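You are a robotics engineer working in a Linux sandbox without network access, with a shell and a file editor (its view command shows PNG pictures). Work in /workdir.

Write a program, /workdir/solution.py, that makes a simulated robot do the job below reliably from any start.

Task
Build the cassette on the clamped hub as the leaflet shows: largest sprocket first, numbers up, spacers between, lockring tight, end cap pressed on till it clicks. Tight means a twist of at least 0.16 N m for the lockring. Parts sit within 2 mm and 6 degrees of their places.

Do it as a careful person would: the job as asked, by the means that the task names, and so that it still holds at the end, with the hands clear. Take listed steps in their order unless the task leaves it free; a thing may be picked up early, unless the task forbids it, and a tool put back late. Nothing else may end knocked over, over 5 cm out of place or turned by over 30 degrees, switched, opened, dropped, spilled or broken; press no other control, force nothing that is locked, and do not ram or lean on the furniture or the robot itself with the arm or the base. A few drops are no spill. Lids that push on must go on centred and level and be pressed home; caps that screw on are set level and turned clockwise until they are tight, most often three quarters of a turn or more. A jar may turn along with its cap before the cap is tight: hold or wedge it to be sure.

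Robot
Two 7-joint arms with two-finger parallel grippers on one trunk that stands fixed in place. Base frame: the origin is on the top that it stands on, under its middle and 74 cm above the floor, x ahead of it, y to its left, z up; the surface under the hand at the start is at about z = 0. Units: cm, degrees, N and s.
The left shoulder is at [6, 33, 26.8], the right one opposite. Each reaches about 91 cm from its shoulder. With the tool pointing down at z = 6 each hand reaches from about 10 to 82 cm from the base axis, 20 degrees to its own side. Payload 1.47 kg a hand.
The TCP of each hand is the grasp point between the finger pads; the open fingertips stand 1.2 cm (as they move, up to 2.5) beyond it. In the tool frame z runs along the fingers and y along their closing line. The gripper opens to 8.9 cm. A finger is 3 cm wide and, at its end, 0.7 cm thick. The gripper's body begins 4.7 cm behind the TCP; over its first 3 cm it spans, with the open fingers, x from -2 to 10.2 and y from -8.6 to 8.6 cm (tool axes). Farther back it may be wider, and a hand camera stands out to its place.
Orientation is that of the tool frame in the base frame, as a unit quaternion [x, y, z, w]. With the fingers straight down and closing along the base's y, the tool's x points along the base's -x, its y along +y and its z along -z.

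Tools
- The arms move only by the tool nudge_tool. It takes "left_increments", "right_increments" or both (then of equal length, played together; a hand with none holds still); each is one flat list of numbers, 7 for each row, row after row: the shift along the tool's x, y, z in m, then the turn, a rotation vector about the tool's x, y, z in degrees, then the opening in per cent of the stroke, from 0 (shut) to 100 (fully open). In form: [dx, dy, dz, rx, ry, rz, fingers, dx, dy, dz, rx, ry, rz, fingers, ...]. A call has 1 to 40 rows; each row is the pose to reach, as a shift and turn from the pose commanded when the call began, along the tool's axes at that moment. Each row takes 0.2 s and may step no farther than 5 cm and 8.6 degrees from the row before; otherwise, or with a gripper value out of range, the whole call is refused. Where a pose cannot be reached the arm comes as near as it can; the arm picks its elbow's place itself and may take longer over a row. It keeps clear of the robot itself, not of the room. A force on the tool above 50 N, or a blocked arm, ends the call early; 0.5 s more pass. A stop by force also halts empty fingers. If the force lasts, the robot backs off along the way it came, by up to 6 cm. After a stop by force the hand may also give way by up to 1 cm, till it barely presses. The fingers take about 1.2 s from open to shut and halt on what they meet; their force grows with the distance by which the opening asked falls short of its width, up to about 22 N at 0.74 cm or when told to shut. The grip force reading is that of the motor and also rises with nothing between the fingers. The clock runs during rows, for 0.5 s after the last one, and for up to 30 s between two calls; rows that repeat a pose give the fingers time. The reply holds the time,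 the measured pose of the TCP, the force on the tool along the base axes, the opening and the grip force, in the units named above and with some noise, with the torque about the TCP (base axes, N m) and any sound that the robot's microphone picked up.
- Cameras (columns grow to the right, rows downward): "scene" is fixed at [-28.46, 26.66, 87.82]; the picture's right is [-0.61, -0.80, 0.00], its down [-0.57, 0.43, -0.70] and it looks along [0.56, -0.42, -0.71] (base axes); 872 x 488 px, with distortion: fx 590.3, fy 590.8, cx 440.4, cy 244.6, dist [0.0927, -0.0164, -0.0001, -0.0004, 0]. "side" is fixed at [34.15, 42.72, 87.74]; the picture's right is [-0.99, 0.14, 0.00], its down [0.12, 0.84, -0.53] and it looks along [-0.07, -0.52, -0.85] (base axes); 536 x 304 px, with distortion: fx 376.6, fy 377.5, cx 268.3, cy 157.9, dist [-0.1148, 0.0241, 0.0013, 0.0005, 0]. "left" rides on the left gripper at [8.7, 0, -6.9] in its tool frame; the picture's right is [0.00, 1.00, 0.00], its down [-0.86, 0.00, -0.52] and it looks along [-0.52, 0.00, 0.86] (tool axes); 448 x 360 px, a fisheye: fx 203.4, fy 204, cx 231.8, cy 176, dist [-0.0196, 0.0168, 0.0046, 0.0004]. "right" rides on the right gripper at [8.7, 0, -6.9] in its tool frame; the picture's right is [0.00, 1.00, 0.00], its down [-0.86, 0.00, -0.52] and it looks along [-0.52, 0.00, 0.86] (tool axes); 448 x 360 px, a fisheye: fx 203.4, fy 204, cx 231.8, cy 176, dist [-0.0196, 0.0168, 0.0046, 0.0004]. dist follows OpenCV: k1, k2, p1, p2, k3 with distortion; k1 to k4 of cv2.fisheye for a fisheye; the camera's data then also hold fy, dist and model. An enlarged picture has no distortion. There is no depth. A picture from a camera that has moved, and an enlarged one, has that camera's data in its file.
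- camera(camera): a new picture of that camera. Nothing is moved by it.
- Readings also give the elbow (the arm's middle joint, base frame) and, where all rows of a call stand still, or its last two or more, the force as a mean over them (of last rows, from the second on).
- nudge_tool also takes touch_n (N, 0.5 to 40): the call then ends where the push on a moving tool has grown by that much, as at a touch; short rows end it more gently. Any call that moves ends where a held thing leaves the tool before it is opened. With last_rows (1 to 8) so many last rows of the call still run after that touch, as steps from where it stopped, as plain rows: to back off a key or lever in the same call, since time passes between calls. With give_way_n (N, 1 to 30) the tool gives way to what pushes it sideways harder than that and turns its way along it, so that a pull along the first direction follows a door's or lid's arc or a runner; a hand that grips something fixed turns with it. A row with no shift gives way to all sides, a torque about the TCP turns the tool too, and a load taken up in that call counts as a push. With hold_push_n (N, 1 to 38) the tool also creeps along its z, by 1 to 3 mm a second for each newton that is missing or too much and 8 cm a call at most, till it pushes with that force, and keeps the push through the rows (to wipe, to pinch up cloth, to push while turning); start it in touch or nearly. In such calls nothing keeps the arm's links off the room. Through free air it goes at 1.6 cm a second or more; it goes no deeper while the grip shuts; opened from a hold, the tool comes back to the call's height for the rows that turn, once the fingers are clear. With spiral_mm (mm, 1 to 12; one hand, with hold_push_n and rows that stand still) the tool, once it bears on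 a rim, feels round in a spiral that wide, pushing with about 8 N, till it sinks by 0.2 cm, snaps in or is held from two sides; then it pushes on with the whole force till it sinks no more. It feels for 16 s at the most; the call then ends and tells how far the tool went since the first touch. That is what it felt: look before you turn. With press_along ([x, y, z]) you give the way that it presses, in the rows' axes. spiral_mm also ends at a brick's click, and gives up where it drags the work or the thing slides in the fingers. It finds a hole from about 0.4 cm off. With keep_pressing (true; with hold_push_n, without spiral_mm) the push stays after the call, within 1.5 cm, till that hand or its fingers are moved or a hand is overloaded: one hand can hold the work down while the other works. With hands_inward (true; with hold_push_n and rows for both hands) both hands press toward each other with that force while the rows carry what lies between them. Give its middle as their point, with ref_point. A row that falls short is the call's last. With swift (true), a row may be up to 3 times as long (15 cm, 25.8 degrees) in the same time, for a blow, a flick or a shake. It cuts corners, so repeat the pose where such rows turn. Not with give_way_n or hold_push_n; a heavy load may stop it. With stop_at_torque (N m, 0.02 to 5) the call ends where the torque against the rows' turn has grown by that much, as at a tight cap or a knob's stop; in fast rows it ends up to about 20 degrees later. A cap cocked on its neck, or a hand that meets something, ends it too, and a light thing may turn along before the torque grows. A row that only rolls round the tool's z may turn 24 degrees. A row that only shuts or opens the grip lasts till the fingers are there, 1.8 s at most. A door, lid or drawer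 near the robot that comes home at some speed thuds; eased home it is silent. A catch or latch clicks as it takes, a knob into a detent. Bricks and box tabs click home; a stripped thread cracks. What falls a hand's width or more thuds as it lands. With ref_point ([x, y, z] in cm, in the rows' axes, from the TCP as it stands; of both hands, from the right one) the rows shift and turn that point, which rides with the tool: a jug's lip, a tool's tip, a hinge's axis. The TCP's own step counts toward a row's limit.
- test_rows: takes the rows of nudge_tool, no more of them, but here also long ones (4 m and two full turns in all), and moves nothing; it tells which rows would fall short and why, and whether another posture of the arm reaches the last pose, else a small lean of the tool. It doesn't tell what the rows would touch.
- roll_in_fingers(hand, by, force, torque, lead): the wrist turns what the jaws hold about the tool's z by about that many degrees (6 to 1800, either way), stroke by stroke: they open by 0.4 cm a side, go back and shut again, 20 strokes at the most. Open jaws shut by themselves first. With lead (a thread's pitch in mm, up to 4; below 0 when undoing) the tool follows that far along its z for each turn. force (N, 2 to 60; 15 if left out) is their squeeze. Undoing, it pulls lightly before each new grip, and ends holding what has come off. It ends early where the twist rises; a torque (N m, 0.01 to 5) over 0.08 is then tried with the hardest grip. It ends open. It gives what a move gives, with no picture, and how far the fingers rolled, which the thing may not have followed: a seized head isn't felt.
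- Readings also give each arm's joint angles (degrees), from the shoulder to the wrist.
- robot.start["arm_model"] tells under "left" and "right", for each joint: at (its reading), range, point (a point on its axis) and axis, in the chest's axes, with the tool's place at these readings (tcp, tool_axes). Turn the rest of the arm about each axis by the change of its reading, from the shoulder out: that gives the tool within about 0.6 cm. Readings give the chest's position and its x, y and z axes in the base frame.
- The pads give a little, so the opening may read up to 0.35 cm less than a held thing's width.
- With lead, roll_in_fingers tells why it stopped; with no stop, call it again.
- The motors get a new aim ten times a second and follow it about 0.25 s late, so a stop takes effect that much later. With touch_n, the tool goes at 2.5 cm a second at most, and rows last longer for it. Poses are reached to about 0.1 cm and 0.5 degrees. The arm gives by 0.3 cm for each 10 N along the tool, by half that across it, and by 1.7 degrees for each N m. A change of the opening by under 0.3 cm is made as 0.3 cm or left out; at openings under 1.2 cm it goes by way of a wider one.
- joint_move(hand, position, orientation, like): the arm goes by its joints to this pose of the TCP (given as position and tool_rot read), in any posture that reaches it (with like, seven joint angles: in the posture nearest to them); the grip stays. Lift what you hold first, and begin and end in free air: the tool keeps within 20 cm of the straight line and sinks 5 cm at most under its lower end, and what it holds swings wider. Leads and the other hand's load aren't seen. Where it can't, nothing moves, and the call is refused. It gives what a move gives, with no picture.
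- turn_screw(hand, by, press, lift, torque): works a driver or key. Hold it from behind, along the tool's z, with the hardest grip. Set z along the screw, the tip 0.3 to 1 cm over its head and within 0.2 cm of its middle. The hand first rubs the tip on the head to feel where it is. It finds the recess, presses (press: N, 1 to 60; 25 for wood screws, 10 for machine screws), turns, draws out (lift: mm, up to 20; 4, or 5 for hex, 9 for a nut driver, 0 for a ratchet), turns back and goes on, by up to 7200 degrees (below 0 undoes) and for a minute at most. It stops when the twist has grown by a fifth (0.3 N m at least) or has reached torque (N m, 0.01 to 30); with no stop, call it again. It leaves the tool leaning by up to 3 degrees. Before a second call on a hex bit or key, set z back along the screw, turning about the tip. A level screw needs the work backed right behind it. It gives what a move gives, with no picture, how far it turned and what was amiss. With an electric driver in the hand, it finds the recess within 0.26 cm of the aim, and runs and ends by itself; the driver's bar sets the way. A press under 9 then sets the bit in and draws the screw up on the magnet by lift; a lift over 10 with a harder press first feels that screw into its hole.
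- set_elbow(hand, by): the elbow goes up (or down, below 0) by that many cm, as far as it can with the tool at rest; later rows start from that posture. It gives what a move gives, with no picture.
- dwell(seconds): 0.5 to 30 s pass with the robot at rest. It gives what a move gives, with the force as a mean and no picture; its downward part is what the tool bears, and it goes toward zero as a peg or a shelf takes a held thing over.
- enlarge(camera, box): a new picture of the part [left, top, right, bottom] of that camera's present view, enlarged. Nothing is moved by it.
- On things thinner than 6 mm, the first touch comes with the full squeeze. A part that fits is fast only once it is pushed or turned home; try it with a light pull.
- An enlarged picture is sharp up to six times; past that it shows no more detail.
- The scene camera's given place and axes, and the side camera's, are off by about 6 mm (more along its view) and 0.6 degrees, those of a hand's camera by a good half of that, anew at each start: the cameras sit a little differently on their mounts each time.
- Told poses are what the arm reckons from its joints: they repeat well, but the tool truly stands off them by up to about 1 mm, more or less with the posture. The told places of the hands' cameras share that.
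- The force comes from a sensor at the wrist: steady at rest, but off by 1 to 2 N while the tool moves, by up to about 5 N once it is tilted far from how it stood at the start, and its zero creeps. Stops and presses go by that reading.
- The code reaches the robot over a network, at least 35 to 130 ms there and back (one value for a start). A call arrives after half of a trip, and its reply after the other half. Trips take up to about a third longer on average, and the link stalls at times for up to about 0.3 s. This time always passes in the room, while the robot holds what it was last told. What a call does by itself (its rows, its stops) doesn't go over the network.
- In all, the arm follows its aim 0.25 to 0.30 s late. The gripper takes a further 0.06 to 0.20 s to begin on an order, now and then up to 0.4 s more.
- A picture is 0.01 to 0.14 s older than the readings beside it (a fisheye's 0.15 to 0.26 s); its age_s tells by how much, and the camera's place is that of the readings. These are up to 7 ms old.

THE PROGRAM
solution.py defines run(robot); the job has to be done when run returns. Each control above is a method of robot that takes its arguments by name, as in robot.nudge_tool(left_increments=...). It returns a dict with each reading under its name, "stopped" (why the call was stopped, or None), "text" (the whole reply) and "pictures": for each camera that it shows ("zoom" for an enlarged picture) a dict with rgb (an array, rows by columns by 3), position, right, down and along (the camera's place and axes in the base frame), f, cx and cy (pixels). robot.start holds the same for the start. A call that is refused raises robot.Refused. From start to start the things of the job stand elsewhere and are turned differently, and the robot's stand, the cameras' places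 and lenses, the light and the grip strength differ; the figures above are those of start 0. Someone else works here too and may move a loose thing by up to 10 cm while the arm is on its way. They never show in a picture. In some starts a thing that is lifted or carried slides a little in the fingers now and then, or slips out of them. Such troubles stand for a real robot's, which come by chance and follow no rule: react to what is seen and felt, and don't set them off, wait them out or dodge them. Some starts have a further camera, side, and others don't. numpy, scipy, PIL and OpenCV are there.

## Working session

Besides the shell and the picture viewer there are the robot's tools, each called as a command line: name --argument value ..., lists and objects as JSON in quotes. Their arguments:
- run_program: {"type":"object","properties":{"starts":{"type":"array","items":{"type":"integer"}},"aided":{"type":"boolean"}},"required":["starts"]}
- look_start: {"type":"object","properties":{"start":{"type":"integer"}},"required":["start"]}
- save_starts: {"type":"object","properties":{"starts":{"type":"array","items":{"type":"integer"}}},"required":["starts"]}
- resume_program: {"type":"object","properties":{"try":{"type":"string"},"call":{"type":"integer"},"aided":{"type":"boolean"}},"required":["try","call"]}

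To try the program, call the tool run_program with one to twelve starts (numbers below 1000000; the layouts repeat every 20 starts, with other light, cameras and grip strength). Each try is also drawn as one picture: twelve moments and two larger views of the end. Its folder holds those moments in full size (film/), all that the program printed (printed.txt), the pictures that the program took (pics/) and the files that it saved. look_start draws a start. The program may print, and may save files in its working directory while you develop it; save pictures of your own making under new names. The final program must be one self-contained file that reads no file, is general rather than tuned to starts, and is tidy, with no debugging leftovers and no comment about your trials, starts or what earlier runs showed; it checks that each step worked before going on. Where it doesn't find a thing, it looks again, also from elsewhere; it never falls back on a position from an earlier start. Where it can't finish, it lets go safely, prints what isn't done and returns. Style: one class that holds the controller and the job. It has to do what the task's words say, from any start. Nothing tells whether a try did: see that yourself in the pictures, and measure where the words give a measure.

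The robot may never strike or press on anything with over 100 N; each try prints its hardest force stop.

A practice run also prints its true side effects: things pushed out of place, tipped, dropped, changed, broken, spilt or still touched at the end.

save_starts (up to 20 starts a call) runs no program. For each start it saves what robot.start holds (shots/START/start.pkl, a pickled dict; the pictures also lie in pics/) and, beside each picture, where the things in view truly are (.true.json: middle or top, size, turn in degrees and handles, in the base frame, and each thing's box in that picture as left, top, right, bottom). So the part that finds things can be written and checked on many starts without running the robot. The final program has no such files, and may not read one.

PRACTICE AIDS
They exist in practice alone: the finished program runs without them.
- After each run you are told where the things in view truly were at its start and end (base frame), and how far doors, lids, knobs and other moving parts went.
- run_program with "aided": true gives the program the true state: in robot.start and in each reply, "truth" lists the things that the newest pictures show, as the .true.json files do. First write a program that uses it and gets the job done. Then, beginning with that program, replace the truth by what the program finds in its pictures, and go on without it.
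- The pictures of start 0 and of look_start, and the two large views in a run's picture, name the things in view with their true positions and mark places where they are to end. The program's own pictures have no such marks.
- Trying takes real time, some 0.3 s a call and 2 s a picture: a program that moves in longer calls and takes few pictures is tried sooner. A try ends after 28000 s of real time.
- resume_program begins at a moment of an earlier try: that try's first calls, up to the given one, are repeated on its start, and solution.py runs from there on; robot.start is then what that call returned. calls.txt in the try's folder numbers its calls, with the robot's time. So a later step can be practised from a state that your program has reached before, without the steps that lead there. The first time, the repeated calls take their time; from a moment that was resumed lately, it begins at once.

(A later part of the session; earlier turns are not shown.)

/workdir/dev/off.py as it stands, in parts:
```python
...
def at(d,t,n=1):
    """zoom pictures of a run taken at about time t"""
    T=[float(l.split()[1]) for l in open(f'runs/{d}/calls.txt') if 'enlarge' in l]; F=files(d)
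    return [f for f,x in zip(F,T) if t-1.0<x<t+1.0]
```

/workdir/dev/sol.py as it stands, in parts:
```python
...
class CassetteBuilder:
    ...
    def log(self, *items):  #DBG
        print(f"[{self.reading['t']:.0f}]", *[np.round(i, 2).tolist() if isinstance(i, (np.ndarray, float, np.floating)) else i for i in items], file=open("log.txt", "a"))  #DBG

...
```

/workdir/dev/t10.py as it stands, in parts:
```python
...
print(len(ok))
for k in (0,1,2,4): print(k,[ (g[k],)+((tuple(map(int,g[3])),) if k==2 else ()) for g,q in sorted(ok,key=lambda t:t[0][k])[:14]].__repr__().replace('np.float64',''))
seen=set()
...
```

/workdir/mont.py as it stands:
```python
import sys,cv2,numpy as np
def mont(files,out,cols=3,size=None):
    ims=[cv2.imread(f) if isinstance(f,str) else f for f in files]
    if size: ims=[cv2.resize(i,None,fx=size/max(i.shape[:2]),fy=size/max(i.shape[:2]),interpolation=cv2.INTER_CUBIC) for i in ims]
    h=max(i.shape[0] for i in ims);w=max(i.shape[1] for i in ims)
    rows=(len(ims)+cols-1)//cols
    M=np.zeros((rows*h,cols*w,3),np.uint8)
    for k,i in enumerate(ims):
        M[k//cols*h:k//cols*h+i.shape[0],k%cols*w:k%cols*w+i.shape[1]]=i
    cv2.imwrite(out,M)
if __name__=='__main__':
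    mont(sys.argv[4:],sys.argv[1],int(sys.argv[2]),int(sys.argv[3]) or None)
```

```bash
cd /workdir; ls runs/036_start204 runs/036_start204/film | tr '\n' ' '; grep -B8 -A1 -m1 LOST runs/036_start204/log.txt | cut -c1-200;  grep -B12 -A1 -m1 LOST runs/036_start202/log.txt | cut -c1-200; grep -B14 -m1 LOST runs/037_start206/log.txt | cut -c1-200; cat dev/x40.py
```

```text
runs/036_start204: calls.txt film film.png left20.pkl log.txt pics printed.txt solution.py  runs/036_start204/film: 00_0s.png 01_17s.png 02_34s.png 03_51s.png 04_72s.png 05_89s.png 06_106s.png 07_129s.png 08_152s.png 09_181s.png 10_215s.png 11_245s.png [62] jm right [54.15, -8.49, 21.52] [-1.01, 17.67, 31.59, 99.14, -8.81, 67.66, 123.8] dq 1.81 None
[65] glide right [54.15, -8.49, 21.52] err [0.0, 0.04, -0.04] w 1.6 F [0.0, -0.2, 0.2]  []
[66] hold 0 right (0, 1)
[66] standing 0 [47.52, -8.37, 7.8] [-0.14, 0.03, 0.1] [0.0, -0.06, 0.13] [-0.13, 0.19, 0.0] 0.65
[66] glide right [47.93, -8.37, 18.83] err [-0.01, -0.03, 0.03] w 1.6 F [-0.5, 0.3, -0.2]  []
[68] glide right [47.76, -8.37, 14.13] err [-0.06, 0.04, -0.02] w 1.6 F [-0.4, 0.1, 0.3]  []
[70] glide right [47.76, -8.37, 14.13] err [-0.06, 0.03, -0.02] w 0.2 F [-0.5, 0.3, 0.3]  []
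[72] glide right [48.06, -8.37, 22.12] err [-0.02, 0.01, -0.0] w 0.0 F [-0.4, 0.1, 0.1] stopped in row 7 (right hand): the held thing left the tool; the comma []
[73] LOST right [48.04, -8.36, 22.12] 0.0 stopped in row 7 (right hand): the held thing left the tool; the commanded pose is now the measured one 
[73] TROUBLE spoke guard the right hand has lost its part
[214] glide left [27.89, 6.62, 20.52] err [0.05, -0.01, -0.02] w 0.67 F [0.4, -0.3, -6.8]  []
[216] glide left [27.89, 6.62, 17.82] err [0.04, 0.0, 0.01] w 0.64 F [0.5, -0.4, -6.4]  []
[217] glide right [25.55, -46.69, 44.29] err [0.02, -0.01, -0.05] w 8.9 F [-0.2, 0.2, -0.6]  []
[219] jm right [27.71, -2.33, 25.59] [-1.67, -29.26, 33.36, 138.91, 49.01, 74.82, -109.29] dq 2.77 None
[220] glide right [27.71, -2.33, 25.59] err [0.15, -0.03, 0.05] w 8.93 F [1.6, -3.9, 2.0]  []
[221] in hand 1 slide [-1.04, 0.02, 1.04] [-1.45, 0.42, 3.35] 0.13
[221] in hand 1 slide [-1.37, 0.0, 1.44] [3.13, -11.94, 0.02] 0.11
[221] TROUBLE 32-tooth sprocket the plate does not show in the fingers
[221] jm right [25.55, -46.69, 44.29] [-35.0, -40.0, 0.0, 115.0, 0.0, 105.0, -108.7] dq 0.2 None
[224] glide left [27.89, 6.62, 22.82] err [0.14, 0.06, 0.39] w 0.96 F [0.8, 1.5, 5.4]  []
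[226] lifted clear
[226] jm left [43.58, 5.22, 56.89] [-14.35, -24.84, 17.84, 110.7, 75.3, 80.85, -77.61] dq 41.3 stopped (left hand): the held thing left the tool; the commanded pose is now the measured one
[227] LOST left [29.69, 6.43, 23.89] 0.0 stopped (left hand): the held thing left the tool; the commanded pose is now the measured one heard: thud
[227] jm left [25.55, 46.69, 44.29] [-35.0, -40.0, 0.0, 115.0, 0.0, 105.0, -61.7] dq 0.3 None
[261] glide left [17.27, -14.02, 6.51] err [-0.04, 0.0, 0.02] w 5.12 F [0.3, 0.1, 0.0]  []
[262] flat spacer [16.94, -14.06, 0.07] 0.94
[262] glide left [16.94, -14.06, 2.9] err [-0.05, 0.01, -0.04] w 4.8 F [0.4, 0.1, 0.1]  []
[264] glide left [16.94, -14.06, 2.0] err [-0.04, 0.0, 0.42] w 4.8 F [0.3, 0.3, 0.5] stopped in row 6 (left hand): the force on the tool changed by as much []
[266] touch 0.12 [0.3, 0.3, 0.5]
[266] glide left [16.94, -14.06, 2.48] err [-0.02, 0.02, -0.06] w 4.8 F [0.5, -0.1, 0.8]  []
[267] glide left [16.94, -14.06, 2.48] err [-0.0, 0.01, 0.05] w 4.08 F [-0.2, 0.7, 2.6]  []
[269] closed 4.08 [-0.2, 0.7, 2.6]
[269] glide left [16.94, -14.06, 10.48] err [-0.07, 0.05, -0.05] w 4.08 F [0.0, -0.1, 0.1]  []
[270] lifted 4.08
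[270] jm left [35.34, -4.4, 30.11] [30.64, -16.16, 23.17, 127.1, -5.4, 48.51, -109.88] dq 2.44 None
[273] jm left [35.63, 15.91, 22.88] [19.92, -23.04, 5.89, 138.88, 8.51, 66.83, -118.02] dq 0.58 None
[274] glide left [35.63, 15.91, 22.87] err [0.01, 0.0, 0.05] w 4.08 F [0.2, 0.0, 0.1]  []
[276] glide left [35.63, 15.91, 20.37] err [-0.04, 0.03, -0.08] w 2.48 F [0.4, 0.3, 0.1] stopped in row 2 (left hand): the held thing left the tool; the comman ['heard: thud']
[277] LOST left [35.59, 15.94, 20.29] 2.48 stopped in row 2 (left hand): the held thing left the tool; the commanded pose is now the measured one heard: thud
def sweep(c,hand):
    p0,ax=c.aim[hand]; c.glide(hand,[(p0,ax)],rest=2); F0=c.force(hand); out=[]
    for j in (0,1):
        ends=[]
        for s in (1,-1):
            for d in (0.1,0.17,0.24,0.31):
                c.glide(hand,[(p0+ax[:,j]*s*d,ax)],rest=2)
                f=-(c.force(hand)-F0)@ax[:,j]*s
                if f>2.0: break
            ends.append(((c.pose(hand)[0]-p0)@ax[:,j],f))
        mid=(ends[0][0]+ends[1][0])/2
        c.log('sweep',j,np.round(ends,3).tolist()); p0=p0+ax[:,j]*mid; c.glide(hand,[(p0,ax)])
    return p0,ax
def things(c):
    out={}
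    for cam in ('scene','left','right'):
        for t in c.robot.camera(camera=cam).get('truth',[]): out[t['name']+str(np.round(t['centre'][0]))*('spacer' in t['name'])]=t
    return out
def run(robot):
    import traceback
    c=CassetteBuilder(robot); T0={t['name']:t for t in robot.start.get('truth',[])}
    for name,step in c.steps()[:3]:
        if not c.persist(name,step): return
    ROUND['spacer']=ROUND['spacer'][:5]+(0.75,)
    hand,offset,held=c.take_round('spacer',c.spacers); REC=[]
    for b0 in (0,120,240):
      try:
        turns=[turn(UP,b)@held.T for b in range(b0,b0+120,20)]
        tracks=[[(level(c.axis[hand],z)-a@offset,a) for z in (20.6,18.1,11.3)] for a in turns]
        c.glide(hand,tracks[c.go(hand,tracks)][1:2])
        offset,held=c.round_in_hand(hand,'spacer',offset,held)
        axis,axes=c.find_stack(hand),c.pose(hand)[1]; r={'hand':hand,'hi':c.pose(hand),'offset':offset,'held':held,'axis_hi':axis,'t':c.reading['t']}
        tilt=np.degrees(np.cross(axes@held[:,2],UP)); axes=turn(tilt,np.linalg.norm(tilt)>3)@axes
        c.glide(hand,[(level(axis,15.3)-axes@offset,axes)],step=1.5,rest=2)
        axis=c.find_stack(hand); r.update(lo=c.pose(hand),axis_lo=axis)
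        aim=axis-0.06*axes[:,0]
        c.glide(hand,[(level(aim,15.1)-axes@offset,axes)],rest=2); r['pre']=c.pose(hand); r['aim']=c.aim[hand]
        ok=c.thread(hand,offset,level(aim,13.3),axes,13.6,4); r['ok']=ok
        if ok:
            c.glide(hand,[(level(c.aim[hand][0]+axes@offset,13.6)-axes@offset,c.aim[hand][1])])
            p,ax=sweep(c,hand); r['true']=(p,ax); r['pose_true']=c.pose(hand)
            c.log('BIAS',hand,round(bearing_of(ax[:,0])),'hi',((p+ax@offset-r['axis_hi'])@ax)[:2],'lo',((p+ax@offset-axis)@ax)[:2],'cal',((p+ax@offset-c.axis[hand])@ax)[:2],'z',r['axis_hi'][2],axis[2])
        REC.append(r); pickle.dump(REC,open('rec.pkl','wb'))
        c.shift(hand,UP*7,step=1.0)
      except RuntimeError as e: c.log('ERR',e)
    save(c,'a')
    for t in things(c).values(): T0[t['name']]=t
    others=[np.array(t['centre']) for n,t in T0.items() if 'lockring' in n or 'cap' in n]
    cand=[np.array([x,y,0.]) for x in np.arange(17,24,1.) for y in np.arange(-14,15,1.)]
    def room(p): return min([np.linalg.norm((p-o)[:2])-2 for o in others]+[np.linalg.norm((p-c.hub)[:2])-9]+[max(abs(p[0]-c.hub[0])-12.5,abs(p[1]-c.hub[1])-31)])
    spot=max(cand,key=room); c.log('spot',spot,room(spot),others)
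    flat=room(spot)>1.5
    try:
      if flat:
        tracks=[[(level(spot,z)-a@offset,a) for z in (12,3,0.75)] for a in [turn(UP,b)@held.T for b in range(0,360,20)]]
        tr=tracks[c.go(hand,tracks)]; c.glide(hand,tr[1:2]); c.glide(hand,[(tr[2][0]-UP*.3,tr[2][1])],step=.3,touch_n=4)
        c.log('bench touch',c.pose(hand)[0][2]-finger_reach(c.width(hand)))
        c.let_go(hand,5.1); c.shift(hand,UP*4)
        top,_,share=c.find_round(c.snap(hand,level(spot,.25),3.7),'spacer',level(spot,.25),1.0); c.log('flat spacer',top,share)
        ax=c.aim[hand][1]; c.glide(hand,[(level(top,.6+finger_reach(4.8)),ax)],opening=4.8)
        c.glide(hand,[(level(top,-.3+finger_reach(4.8)),ax)],step=.15,touch_n=3); z=c.pose(hand)[0][2]; c.log('touch',z-finger_reach(c.width(hand)),c.force(hand))
        c.glide(hand,[(level(top,z+finger_reach(4.2)-finger_reach(c.width(hand))-.02),ax)],rest=0); c.grip(hand,0); c.log('closed',c.width(hand),c.force(hand))
        p=c.pose(hand)[0]; offset=(level(top,.255)-p)@ax; held=ax.T
        c.shift(hand,UP*8); c.log('lifted',c.width(hand)); c.load[hand]=np.array([[*offset,2.5]])
      c.set_round(hand,'spacer',offset,held,15.3,seat(1)+.09+.255,5); c.snap(hand,level(c.hub,11.2),4); truth(c,'spacer')
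      c.shift(hand,-UP*2); c.snap(hand,level(c.hub,11.2),4); c.shift(hand,UP*2)
    except RuntimeError as e: c.log('ERR',e); c.clear_hands()
    save(c,'b')
    if room(spot)<3: return
    k=2; hand,offset,held=c.take_plate(k); p,ax=c.pose(hand)
    tracks=[]
    for b in range(0,360,20):
        along=turn(np.cross(heading(b),UP),25)@-heading(b)
        a=tool_frame(along,np.sign(ax[2,1])*unit(UP-along*along[2])); tracks.append([(level(spot,12)-a@offset,a),(level(spot,6.5)-a@offset,a)])
    tr=tracks[c.go(hand,tracks)]; c.glide(hand,tr[1:]); c.let_go(hand,3.0); c.shift(hand,-tr[1][1][:,2]*8); c.racked.pop(k); c.park(hand)
    c.overview(c.hub+np.array([-10,0,40]),c.hub+np.array([-5,0,0]),28)
    t=[t for n,t in things(c).items() if 'twenty-eight' in n][0]; c.log('dropped',t['centre'],t['tilt'],'spot',spot); save(c,'c')
    if t['tilt']>5 and t['tilt']<175: return
    mid=np.array(t['centre'],float); R=PLATES[k][1]
    for lean in (7,0,15):
      try:
        pic=c.overview(level(mid,26),mid,R+2); hand=pic['hand']
        mid,plate,share=max((c.find_plate(pic,k,mid,turn(UP,y),.6,20) for y in range(0,360,40)),key=share_of); c.log('flat plate',mid,bearing_of(plate[:,0]),np.degrees(plate[:2,2]),share)
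        rim=R*np.cos(np.pi/28); inner=1.62 if lean>10 else 1.3 if lean else 0.6; w=rim-inner; op=w+(0.5 if not lean else 0.7)
        def track(b,s,mid):
            out=plate@heading(90+b*360/28); out=unit(out*[1,1,0]); a=turn(out,lean*s)@tool_frame(-UP,out*(1 if b%2 else -1))
            low=-a[:,0]*np.sign(a[2,0])*(1.5-(0.09/np.tan(np.radians(lean)))) if lean else ORIGIN
            tips=level(mid,0)+out*(rim+inner)/2-low*[1,1,0]+UP*1.5*abs(a[2,0])
            return [(tips-a[:,2]*finger_reach(op)+UP*z,a) for z in (9,4,0.6,-.3)]
        holds=[(b,s) for b in range(28) for s in (1,-1)]
        hand,n=c.send([track(*h,mid) for h in holds],op); tr=track(*holds[n],mid); c.glide(hand,tr[1:2])
        m2,plate,share=c.find_plate(c.snap(hand,mid,R+1),k,mid,plate,.5,3); c.log('again',m2-mid,share); mid=m2; tr=track(*holds[n],mid)
        c.glide(hand,tr[2:3]); c.glide(hand,tr[3:],step=.15,touch_n=3); c.log('touch',lean,c.pose(hand)[0][2]-tr[3][0][2]-.3,c.force(hand)); c.snap(hand,mid,R)
        c.shift(hand,UP*(finger_reach(w)-finger_reach(op)-.02),rest=0); c.grip(hand,0); c.log('closed',lean,c.width(hand),w,c.force(hand)); down=c.aim[hand]
        c.shift(hand,UP*6,step=1); c.log('LIFTED',lean,c.width(hand),c.force(hand)); c.snap(hand,mid+UP*6,R+1)
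        t=[t for n,t in things(c).items() if 'twenty-eight' in n][0]; c.log('now',t['centre'],t['tilt'])
        c.glide(hand,[down],step=.6,touch_n=4)
      except RuntimeError as e: c.log('ERR',lean,e)
      c.let_go(hand,op); c.shift(hand,UP*8)
      t=[t for n,t in things(c).items() if 'twenty-eight' in n][0]; mid=np.array(t['centre'],float)
```

```bash
cd /workdir; python3 mont.py v/a.png 2 800 $(for r in 036_start204 036_start202 043_start235 043_start240; do ls runs/$r/film/* | tail -1; done); ls runs/043_start235/film
```

```text
00_0s.png
01_17s.png
02_39s.png
03_58s.png
04_74s.png
05_93s.png
06_114s.png
07_143s.png
08_162s.png
09_191s.png
10_228s.png
11_248s.png
```

View /workdir/v/a.png

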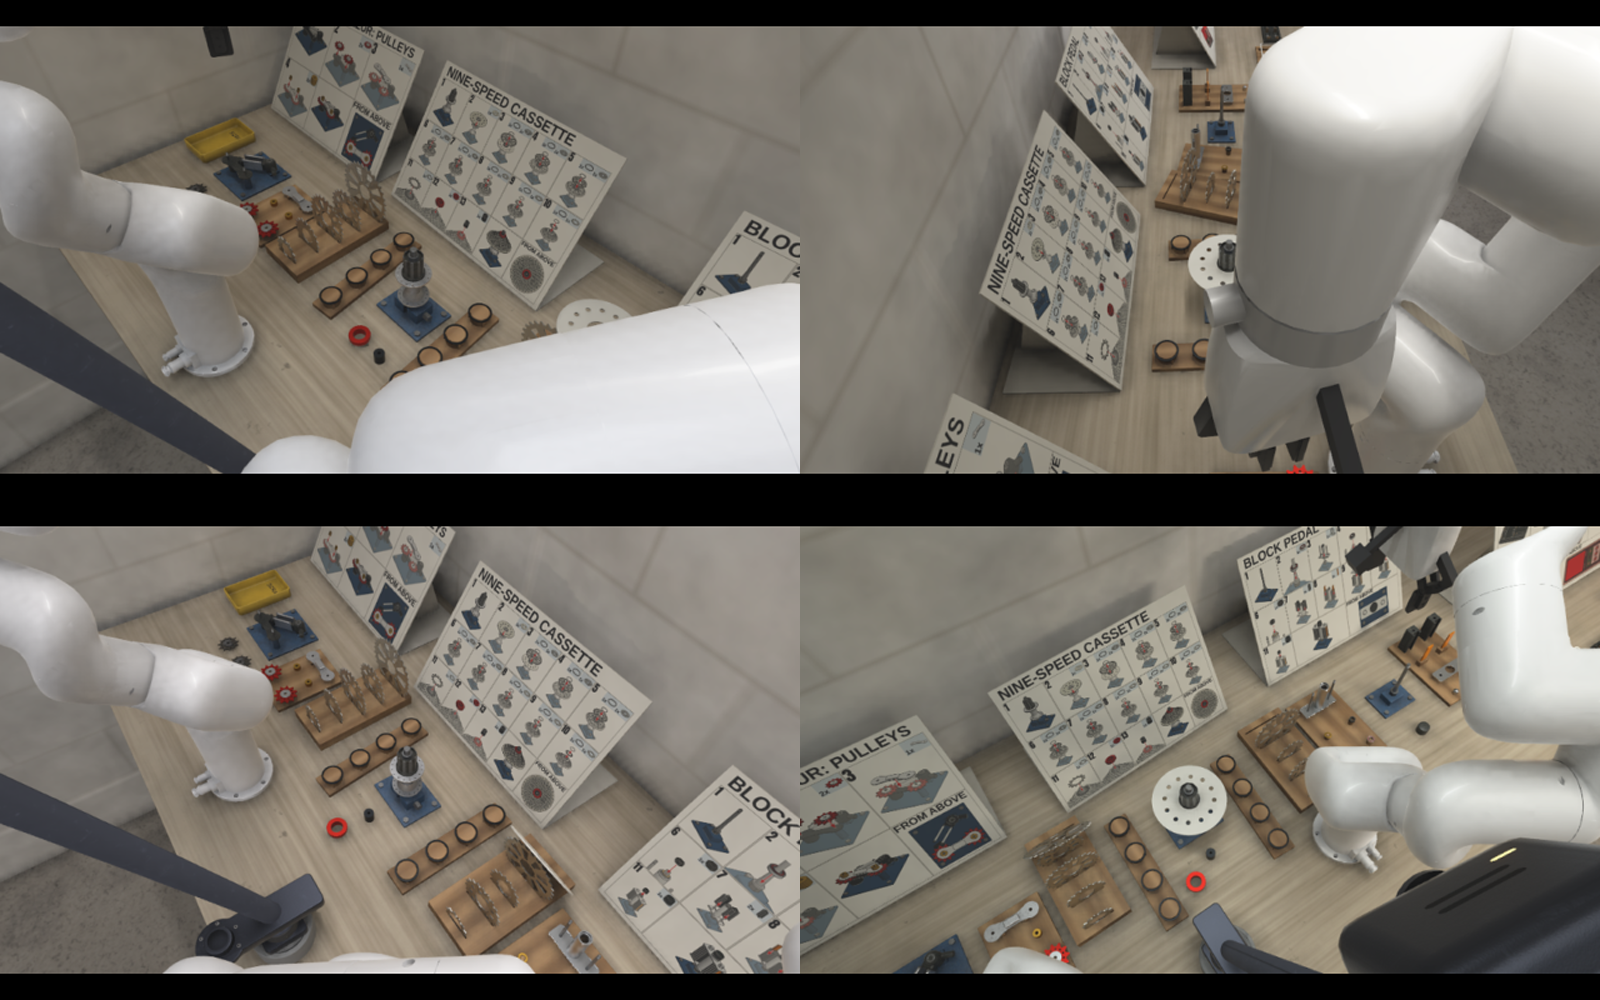

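```bash
cd /workdir; f() { grep -B$3 -A$4 -m$2 TROUBLE runs/043_start$1/log.txt | grep -v '] jm\|ALL' | awk '!/glide/ || /stopped|sound|reach/' | sed -E "s/np.float64//g" | cut -c1-190; }; echo 234; f 234 1 40 0 | tail -14; echo 237; f 237 1 14 0; echo 239; f 239 3 3 0; echo 242; f 242 3 3 0; echo 241; grep -B8 -m1 TROUBLE runs/043_start241/log.txt | cut -c1-260; echo 243; f 243 3 14 0
```

```text
234
stopped: the arm has no room for the  [35.81, 16.04, 17.3]
[1203] glide left [35.82, 16.09, 17.12] err [-0.03, -0.07, 0.01] w 3.76 F [2.9, 4.9, 0.2]  ['left hand out of reach, approached as far as the arm can: row 3 (row 3: joint 5, 7 at its end (1 
[1204] glide left [35.79, 16.02, 17.13] err [0.0, 0.0, 0.0] w 3.76 F [4.1, 10.4, 0.9]  ['left hand out of reach, approached as far as the arm can: row 3 (row 3: joint 5, 7 at its end (1 is a
[1205] glide left [35.79, 16.02, 17.13] err [-0.01, -0.04, -0.03] w 3.76 F [8.5, 15.8, 0.4]  ['left hand out of reach, approached as far as the arm can: row 3 (row 3: joint 5, 7 at its end (
[1206] glide left [35.78, 15.98, 17.1] err [0.0, 0.0, 0.0] w 3.76 F [9.4, 21.0, 0.5]  ['left hand out of reach, approached as far as the arm can: row 4 (row 4: joint 5, 7 at its end (1 is at
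[1209] twists [0.01, 0.06, 0.06, 0.05]
[1209] glide left [35.82, 16.09, 17.12] err [-0.36, -0.69, 0.11] w 5.2 F [1.1, 2.2, 0.7] stopped in row 2 (left hand): the force on the tool changed by as much []
[1270] roll 165.0 None : 7 [35.67, 15.92, 17.31]
[1274] glide left [35.82, 16.09, 17.12] err [-0.05, -0.06, 0.1] w 3.72 F [1.2, 3.3, 0.9]  ['left hand out of reach, approached as far as the arm can: row 3 (row 3: joint 5, 7 at its end (1 i
[1275] glide left [35.77, 16.03, 17.22] err [0.0, -0.01, -0.01] w 3.72 F [4.7, 9.5, 0.9]  ['left hand out of reach, approached as far as the arm can: row 3 (row 3: joint 5, 7 at its end (1 i
[1276] glide left [35.77, 16.02, 17.21] err [0.0, -0.02, -0.01] w 3.72 F [6.3, 14.7, 1.2]  ['left hand out of reach, approached as far as the arm can: row 3 (row 3: joint 5, 7 at its end (1 
[1278] glide left [35.77, 16.0, 17.2] err [-0.02, -0.01, -0.02] w 3.72 F [9.0, 18.5, 0.3]  ['left hand out of reach, approached as far as the arm can: row 4 (row 4: joint 5, 7 at its end (1 
[1281] twists [-0.02, 0.02, 0.0, 0.01]
[1281] TROUBLE lockring the lockring does not come tight
237
[1075] loose end cap [([17.8, -4.4, -0.1], 1.0), ([17.7, -16.5, 2.1], 0.35), ([31.1, -6.1, 1.9], 0.33), ([34.3, -6.8, 1.9], 0.29), ([23.7, -9.7, 1.8], 0.42)]
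[1075] send {'left': 101, 'right': 101}
[1082] take end cap left 0 240 [19.52, -3.26, 2.0] [1.3, 0.22, 0.0] 0.0
[1082] take end cap left 0 240 [18.03, -2.06, 2.99] [-0.19, 1.42, 0.99] 0.12
[1082] take end cap left 0 240 [18.31, -1.48, 4.1] [0.09, 1.99, 2.1] 0.19
[1082] take end cap left 0 240 [19.91, -2.63, 0.7] [1.69, 0.85, -1.3] 0.0
[1082] take end cap left 0 240 [20.3, -1.92, -0.6] [2.08, 1.56, -2.6] 0.0
[1082] TROUBLE end cap the end cap is not where it was seen
239
[67] hold 0 right (0, -1)
[67] standing 0 [45.17, -32.7, 7.6] [2.24, -1.18, -0.09] [0.11, 0.58, -1.87] [9.83, 30.8, 104.62] 0.2
[67] TROUBLE spoke guard the plate is not in its slot
--
[109] hold 0 right (0, -1)
[109] standing 0 [44.3, -35.27, 7.75] [1.02, -3.25, 0.06] [-0.02, 0.05, -1.75] [12.85, 33.3, 102.13] 0.24
[109] TROUBLE spoke guard the plate is not in its slot
--
[154] hold 0 right (0, -1)
[154] standing 0 [44.6, -33.64, 7.8] [1.3, -1.69, 0.1] [-0.01, 0.09, -1.86] [2.81, 2.69, 0.07] 0.25
[154] TROUBLE spoke guard the plate is not in its slot
242
[71] hold 0 right (40, -1)
[71] standing 0 [13.48, -24.86, 7.87] [-1.18, -1.0, 0.18] [0.08, 0.15, 1.64] [-1.65, -0.14, 0.08] 0.08
[71] TROUBLE spoke guard the plate is not in its slot
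--
[119] hold 0 right (0, -1)
[119] standing 0 [39.38, -31.18, 7.82] [1.81, -0.92, 0.13] [0.09, 0.35, -0.77] [-16.21, -52.2, 40.03] 0.21
[119] TROUBLE spoke guard the plate is not in its slot
--
[164] hold 0 right (0, -1)
[164] standing 0 [39.32, -31.98, 7.4] [1.73, -1.77, -0.29] [-0.36, -1.09, -0.17] [-14.6, -50.33, 34.0] 0.27
[164] TROUBLE spoke guard the plate is not in its slot
241
[1190] glide right [30.0, 11.43, 18.27] err [0.05, -0.01, 2.73] w 1.89 F [0.1, 0.0, -0.3]  ['right hand out of reach, approached as far as the arm can: row 2 (row 2: the arm would meet the other arm; short by 0.4 cm and 1.0 degrees)']
[1192] thread [-0.12, 0.05, 2.63] 0.6
[1192] glide right [30.05, 11.42, 21.0] err [-0.38, 0.05, -2.04] w 1.89 F [0.0, -0.1, -0.3] stopped in row 3 (left hand): the arm was blocked (arm near the other  ["right hand out of reach, approached as far as the arm can: row 1, 2, 3 (row 1: the arm would me
[1196] thread [-0.49, 0.1, 0.6] 0.6
[1196] glide right [29.67, 11.47, 18.96] err [0.0, 0.0, 0.01] w 2.81 F [0.3, -0.2, 0.0]  []
[1198] glide right [29.67, 11.47, 20.5] err [0.0, 0.0, -1.53] w 2.81 F [0.2, -0.1, -0.1]  ['right hand out of reach, approached as far as the arm can: row 1 (row 1: the arm would meet the other arm; short by 0.8 cm and 4.0 degrees)']
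[1198] glide right [29.67, 11.47, 18.97] err [0.0, 0.0, 0.0] w 1.89 F [0.2, 0.0, 0.0]  []
[1200] jm right [30.74, 11.12, 22.0] [-6.84, 63.45, 101.58, 104.44, -61.4, 93.58, -38.76] dq 2.65 stopped (right hand): the held thing left the tool; the commanded pose is now the measured one
[1201] TROUBLE end cap the right arm met something on its way
243
[923] loose lockring [([9.5, 0.2, 1.0], 1.0)]
[923] send {'left': 196, 'right': 196}
[930] take lockring left 15 220 [9.63, 0.17, 1.31] [0.03, 0.04, -0.09] 0.27
[930] take lockring left 15 220 [9.12, -0.06, 2.5] [-0.49, -0.19, 1.1] 0.27
[930] take lockring left 15 220 [8.82, -0.19, 3.2] [-0.79, -0.32, 1.8] 0.25
[930] take lockring left 15 220 [10.12, 0.4, 0.21] [0.51, 0.27, -1.19] 0.25
[930] take lockring left 15 220 [10.69, 0.68, -1.15] [1.09, 0.55, -2.55] 0.23
[930] TROUBLE lockring the lockring is not where it was seen
--
[940] loose lockring [([9.2, -0.1, 0.1], 1.0)]
[940] send {'left': 196, 'right': 196}
[948] take lockring left 15 220 [9.64, 0.17, 1.41] [0.05, 0.03, 0.01] 0.25
[948] take lockring left 15 220 [9.23, -0.01, 2.35] [-0.36, -0.15, 0.95] 0.23
[948] take lockring left 15 220 [8.86, -0.17, 3.21] [-0.73, -0.3, 1.81] 0.23
[948] take lockring left 15 220 [10.19, 0.39, 0.08] [0.61, 0.25, -1.32] 0.23
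[948] take lockring left 15 220 [10.7, 0.66, -1.08] [1.11, 0.52, -2.48] 0.21
[948] TROUBLE lockring the lockring is not where it was seen
--
[959] loose lockring [([8.8, 1.2, -1.0], 1.0)]
[959] send {'left': 194, 'right': 194}
[966] take lockring left 15 220 [9.62, 0.17, 1.38] [0.04, 0.0, -0.02] 0.27
[966] take lockring left 15 220 [9.23, -0.01, 2.29] [-0.35, -0.17, 0.89] 0.27
[966] take lockring left 15 220 [8.9, -0.14, 3.07] [-0.69, -0.31, 1.67] 0.25
[966] take lockring left 15 220 [10.14, 0.41, 0.2] [0.55, 0.25, -1.2] 0.27
[966] take lockring left 15 220 [10.65, 0.66, -1.03] [1.06, 0.5, -2.43] 0.23
[966] TROUBLE lockring the lockring is not where it was seen
```

```bash
cd /workdir; for r in runs/043*; do echo "${r: -3} $(grep 'spacer shows' $r/log.txt | sed -E 's/.*shows (h|f)[a-z]+ ([0-9.]+) \[([-0-9.]+), ([-0-9.]+).*\] ([0-9]+) ([0-9.]+)/\1\6/' | tr '\n' ' ')"; done; for r in runs/043*; do echo "${r: -3} $(grep -E '\] press 1[56]' $r/log.txt | awk '{print $3":"$4}' | tr '\n' ' ') $(grep twists $r/log.txt | cut -d' ' -f3- | tr '\n' ' ')"; done
```

```text
232 f1.0 f1.0 f1.0 f1.0 h1.0 h0.54 h0.92 h0.54 f1.0 h1.0 f1.0 h0.23 h0.23 h0.23 h0.23 f0.71 f0.75 f0.96 h0.92 f1.0 
233 f1.0 f1.0 f1.0 f1.0 h0.92 f0.96 h1.0 f1.0 h1.0 f0.93 h0.5 h0.5 h0.5 h0.58 f0.97 
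234 f1.0 f1.0 f1.0 f0.93 h0.75 h0.67 h1.0 f1.0 h1.0 f1.0 h1.0 f0.93 h0.83 f0.97 
235 
236 f0.96 f0.96 f1.0 f1.0 h0.92 h0.92 f1.0 h1.0 f1.0 h0.92 f0.77 f0.89 h0.83 h0.75 h0.83 f1.0 
237 f1.0 f1.0 f1.0 f1.0 h0.92 f1.0 h0.33 h1.0 f1.0 h0.85 h0.85 h0.92 h0.77 f0.97 h1.0 f0.94 
238 f1.0 f1.0 f1.0 f1.0 h0.5 h0.92 h0.75 h0.92 f1.0 h0.92 f1.0 h0.92 f0.93 h0.38 h0.38 h0.69 h0.46 f1.0 
239 f1.0 f1.0 f1.0 f1.0 h0.54 h1.0 f0.96 h0.46 h0.38 h0.38 h0.38 f1.0 h0.92 f1.0 h0.77 h1.0 f0.97 
240 
241 f1.0 f1.0 f1.0 f1.0 h1.0 h1.0 f1.0 h0.38 h0.46 h0.46 h0.38 f1.0 h0.46 h0.54 h0.54 h0.38 f1.0 h0.92 f0.53 f0.97 
242 f0.96 f1.0 f1.0 f0.89 f0.96 h0.92 f0.93 h0.46 h0.15 h0.38 h0.46 f0.97 h0.54 h0.38 h0.62 h0.54 f0.97 
243 f0.82 f1.0 f1.0 f1.0 h0.92 f1.0 h0.69 h0.69 h0.62 h0.77 f1.0 h0.92 f0.93 h0.46 h0.69 h0.69 h0.77 f0.89 
232 15.3:-0.02 16.7:0.03  [0.18, 0.17, 0.12, 0.04] [0.25, 0.27, 0.34, 0.28] 
233 15.3:0.02 16.7:-0.05  [0.24, 0.27, 0.29, 0.29] 
234 15.3:0.01 16.7:-0.03  [-0.01, 0.0, -0.04, -0.01] [0.03, 0.0, -0.01, 0.03] [-0.05, 0.01, -0.02, -0.04] [0.01, 0.06, 0.06, 0.05] [-0.02, 0.02, 0.0, 0.01] [0.27, 0.28, 0.37, 0.35] 
235  
236 15.3:-0.01 16.7:0.11  [0.22, 0.24, 0.44, 0.35] 
237 15.3:0.03 16.7:0.13  [0.31, 0.36, 0.3, 0.29] 
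238 15.3:-0.01 16.7:-0.04  [0.24, 0.28, 0.5, 0.39] 
239 15.3:0.02 16.7:0.03  [0.28, 0.33, 0.31, 0.27] 
240  
241 15.3:0.07 16.7:-0.05  [0.42, 0.4, 0.37, 0.36] 
242 15.3:0.01 16.7:0.0  [0.26, 0.28, 0.27, 0.28] 
243 15.3:0.0 16.7:-0.02  [0.27, 0.31, 0.3, 0.29] 
```

```bash
cd /workdir; python3 - <<'P'
import glob,re,ast,numpy as np
for f in sorted(glob.glob('runs/043*/log.txt')):
    L=open(f).read().split('\n'); out=[]
    for i,l in enumerate(L):
        if 'spacer shows held' in l:
            nxt=next((x for x in L[i+1:i+6] if 'in hand spacer' in x),None)
            if nxt:
                m=re.search(r'slide (\[.*?\]) (\[.*?\])',nxt); t=np.linalg.norm(ast.literal_eval(m[2]))
                out.append(f"{l.split(']')[0][1:]}:{t:.0f}")
    th=[l for l in L if 'thread' in l]
    print(f[14:17],' '.join(out))
P
grep -E "STEP spacer|thread|spacer shows|in hand spacer|TRUTH" runs/043_start232/log.txt | sed -n '/STEP spacer 7/,$p' | cut -c1-260 | head -32;  grep -E "STEP|thread|spacer shows|in hand spacer|TRUTH" runs/043_start241/log.txt | sed -n '/STEP spacer 8/,/STEP 12/p' | cut -c1-260
```

```text
232 517:1 523:1 530:1 708:1 713:1 718:1
233 808:0 814:1 819:1
234 562:1 568:1
235 
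236 530:1 806:5 811:0
237 592:2 687:2 692:2 697:2
238 532:9 539:0 546:0 846:1 850:1 856:1
239 686:0 792:1 798:1 804:1 1000:0
240 
241 525:0 620:1 626:1 632:1 732:1 738:1 743:1
242 875:1 881:1 886:1 984:1 990:1 995:1
243 630:1 636:1 641:1 838:0 842:0 848:1
[682] STEP spacer 7
[704] in hand spacer slide [-0.03, 0.11, 0.05] [1.1, 0.34] 0.89
[708] thread [-0.01, -0.02, 0.26] 0.6
[708] thread [-0.01, -0.02, 0.26] 0.6
[708] spacer shows held 14.01 [0.2, -0.03, -0.0] 13 0.23
[709] in hand spacer slide [0.03, 0.02, -0.03] [1.04, 0.37] 0.89
[713] thread [-0.02, 0.03, 0.25] 0.6
[713] thread [-0.02, 0.03, 0.25] 0.6
[713] spacer shows held 14.02 [0.28, -0.03, -0.0] 13 0.23
[714] in hand spacer slide [-0.05, 0.0, 0.05] [1.18, 0.39] 0.85
[718] thread [-0.02, -0.01, 0.27] 0.6
[718] thread [-0.02, -0.01, 0.27] 0.6
[718] spacer shows held 13.99 [0.23, -0.25, -0.0] 13 0.23
[720] in hand spacer slide [0.02, -0.02, -0.02] [1.12, 0.37] 0.89
[724] thread [-0.02, 0.03, 0.27] 0.6
[724] thread [-0.02, 0.03, 0.27] 0.6
[724] spacer shows held 14.02 [0.19, 0.04, -0.0] 13 0.23
[726] spacer shows free 13.72 [0.14, -0.01, -0.0] 28 0.71
[740] spacer shows free 13.74 [0.11, 0.03, -0.0] 28 0.75
[755] spacer shows free 13.76 [0.01, -0.0, 0.0] 28 0.96
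[755] TRUTH step spoke guard:10.4 thirty-two:10.9 spacer:11.1 twenty-eight:11.3 spacer:11.5 twenty-five:11.8 spacer:12.0 twenty-two:12.2 spacer:12.4 twenty:12.6 eighteen:13.0 spacer:13.2 sixteen:13.4 spacer:13.7
[806] thread [0.01, -0.03, 0.22] 0.8
[806] thread [0.01, -0.03, 0.22] 0.8
[816] STEP spacer 8
[842] in hand spacer slide [-0.06, -0.01, -0.09] [-0.21, 0.9] 0.93
[846] thread [0.05, 0.04, 0.23] 0.6
[846] thread [0.05, 0.04, 0.23] 0.6
[846] spacer shows held 14.56 [0.01, 0.01, -0.0] 13 0.92
[848] spacer shows free 14.25 [0.14, -0.0, -0.04] 31 1.0
[848] TRUTH step spoke guard:10.4 thirty-two:10.9 spacer:11.1 twenty-eight:11.3 spacer:11.5 twenty-five:11.8 spacer:12.0 twenty-two:12.2 spacer:12.4 twenty:12.6 eighteen:13.0 spacer:13.2 sixteen:13.4 spacer:13.6 fourteen:13.9 spacer:14.1
[892] thread [0.02, -0.06, 0.43] 0.43
[899] thread [0.01, 0.04, 0.19] 0.43
[813] STEP spacer 8
[839] in hand spacer slide [-0.1, 0.02, 0.04] [0.33, -0.23] 0.9
[843] thread [0.02, -0.11, 0.3] 0.6
[843] thread [0.02, -0.11, 0.3] 0.6
[843] spacer shows held 14.5 [0.16, -0.03, 0.0] 12 0.92
[846] spacer shows free 14.26 [0.12, -0.03, 0.0] 34 0.53
[861] spacer shows free 14.28 [0.02, -0.02, 0.0] 35 0.97
[861] TRUTH step spoke guard:10.4 thirty-two:10.9 spacer:11.1 twenty-eight:11.3 spacer:11.5 twenty-five:11.8 twenty-two:12.2 spacer:12.4 twenty:12.6 spacer:12.8 eighteen:13.0 spacer:13.2 sixteen:13.4 spacer:13.6 fourteen:13.9 spacer:14.1
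[861] STEP 12-tooth sprocket
```

```bash
cd /workdir/dev; python3 - <<'P'
from off import *
F=[at('043_start232',708)[0],at('043_start232',726)[-1],at('043_start232',755)[-1],at('043_start241',620)[0],at('043_start242',875)[0],at('043_start241',846)[-1],at('043_start243',930)[0],at('043_start237',1082)[0]]
print(F); os.system('python3 mont.py v/a.png 4 460 '+' '.join(F))
P
```

```text
['runs/043_start232/pics/633_zoom.png', 'runs/043_start232/pics/656_zoom.png', 'runs/043_start232/pics/683_zoom.png', 'runs/043_start241/pics/540_zoom.png', 'runs/043_start242/pics/731_zoom.png', 'runs/043_start241/pics/740_zoom.png', 'runs/043_start243/pics/806_zoom.png', 'runs/043_start237/pics/847_zoom.png']
```

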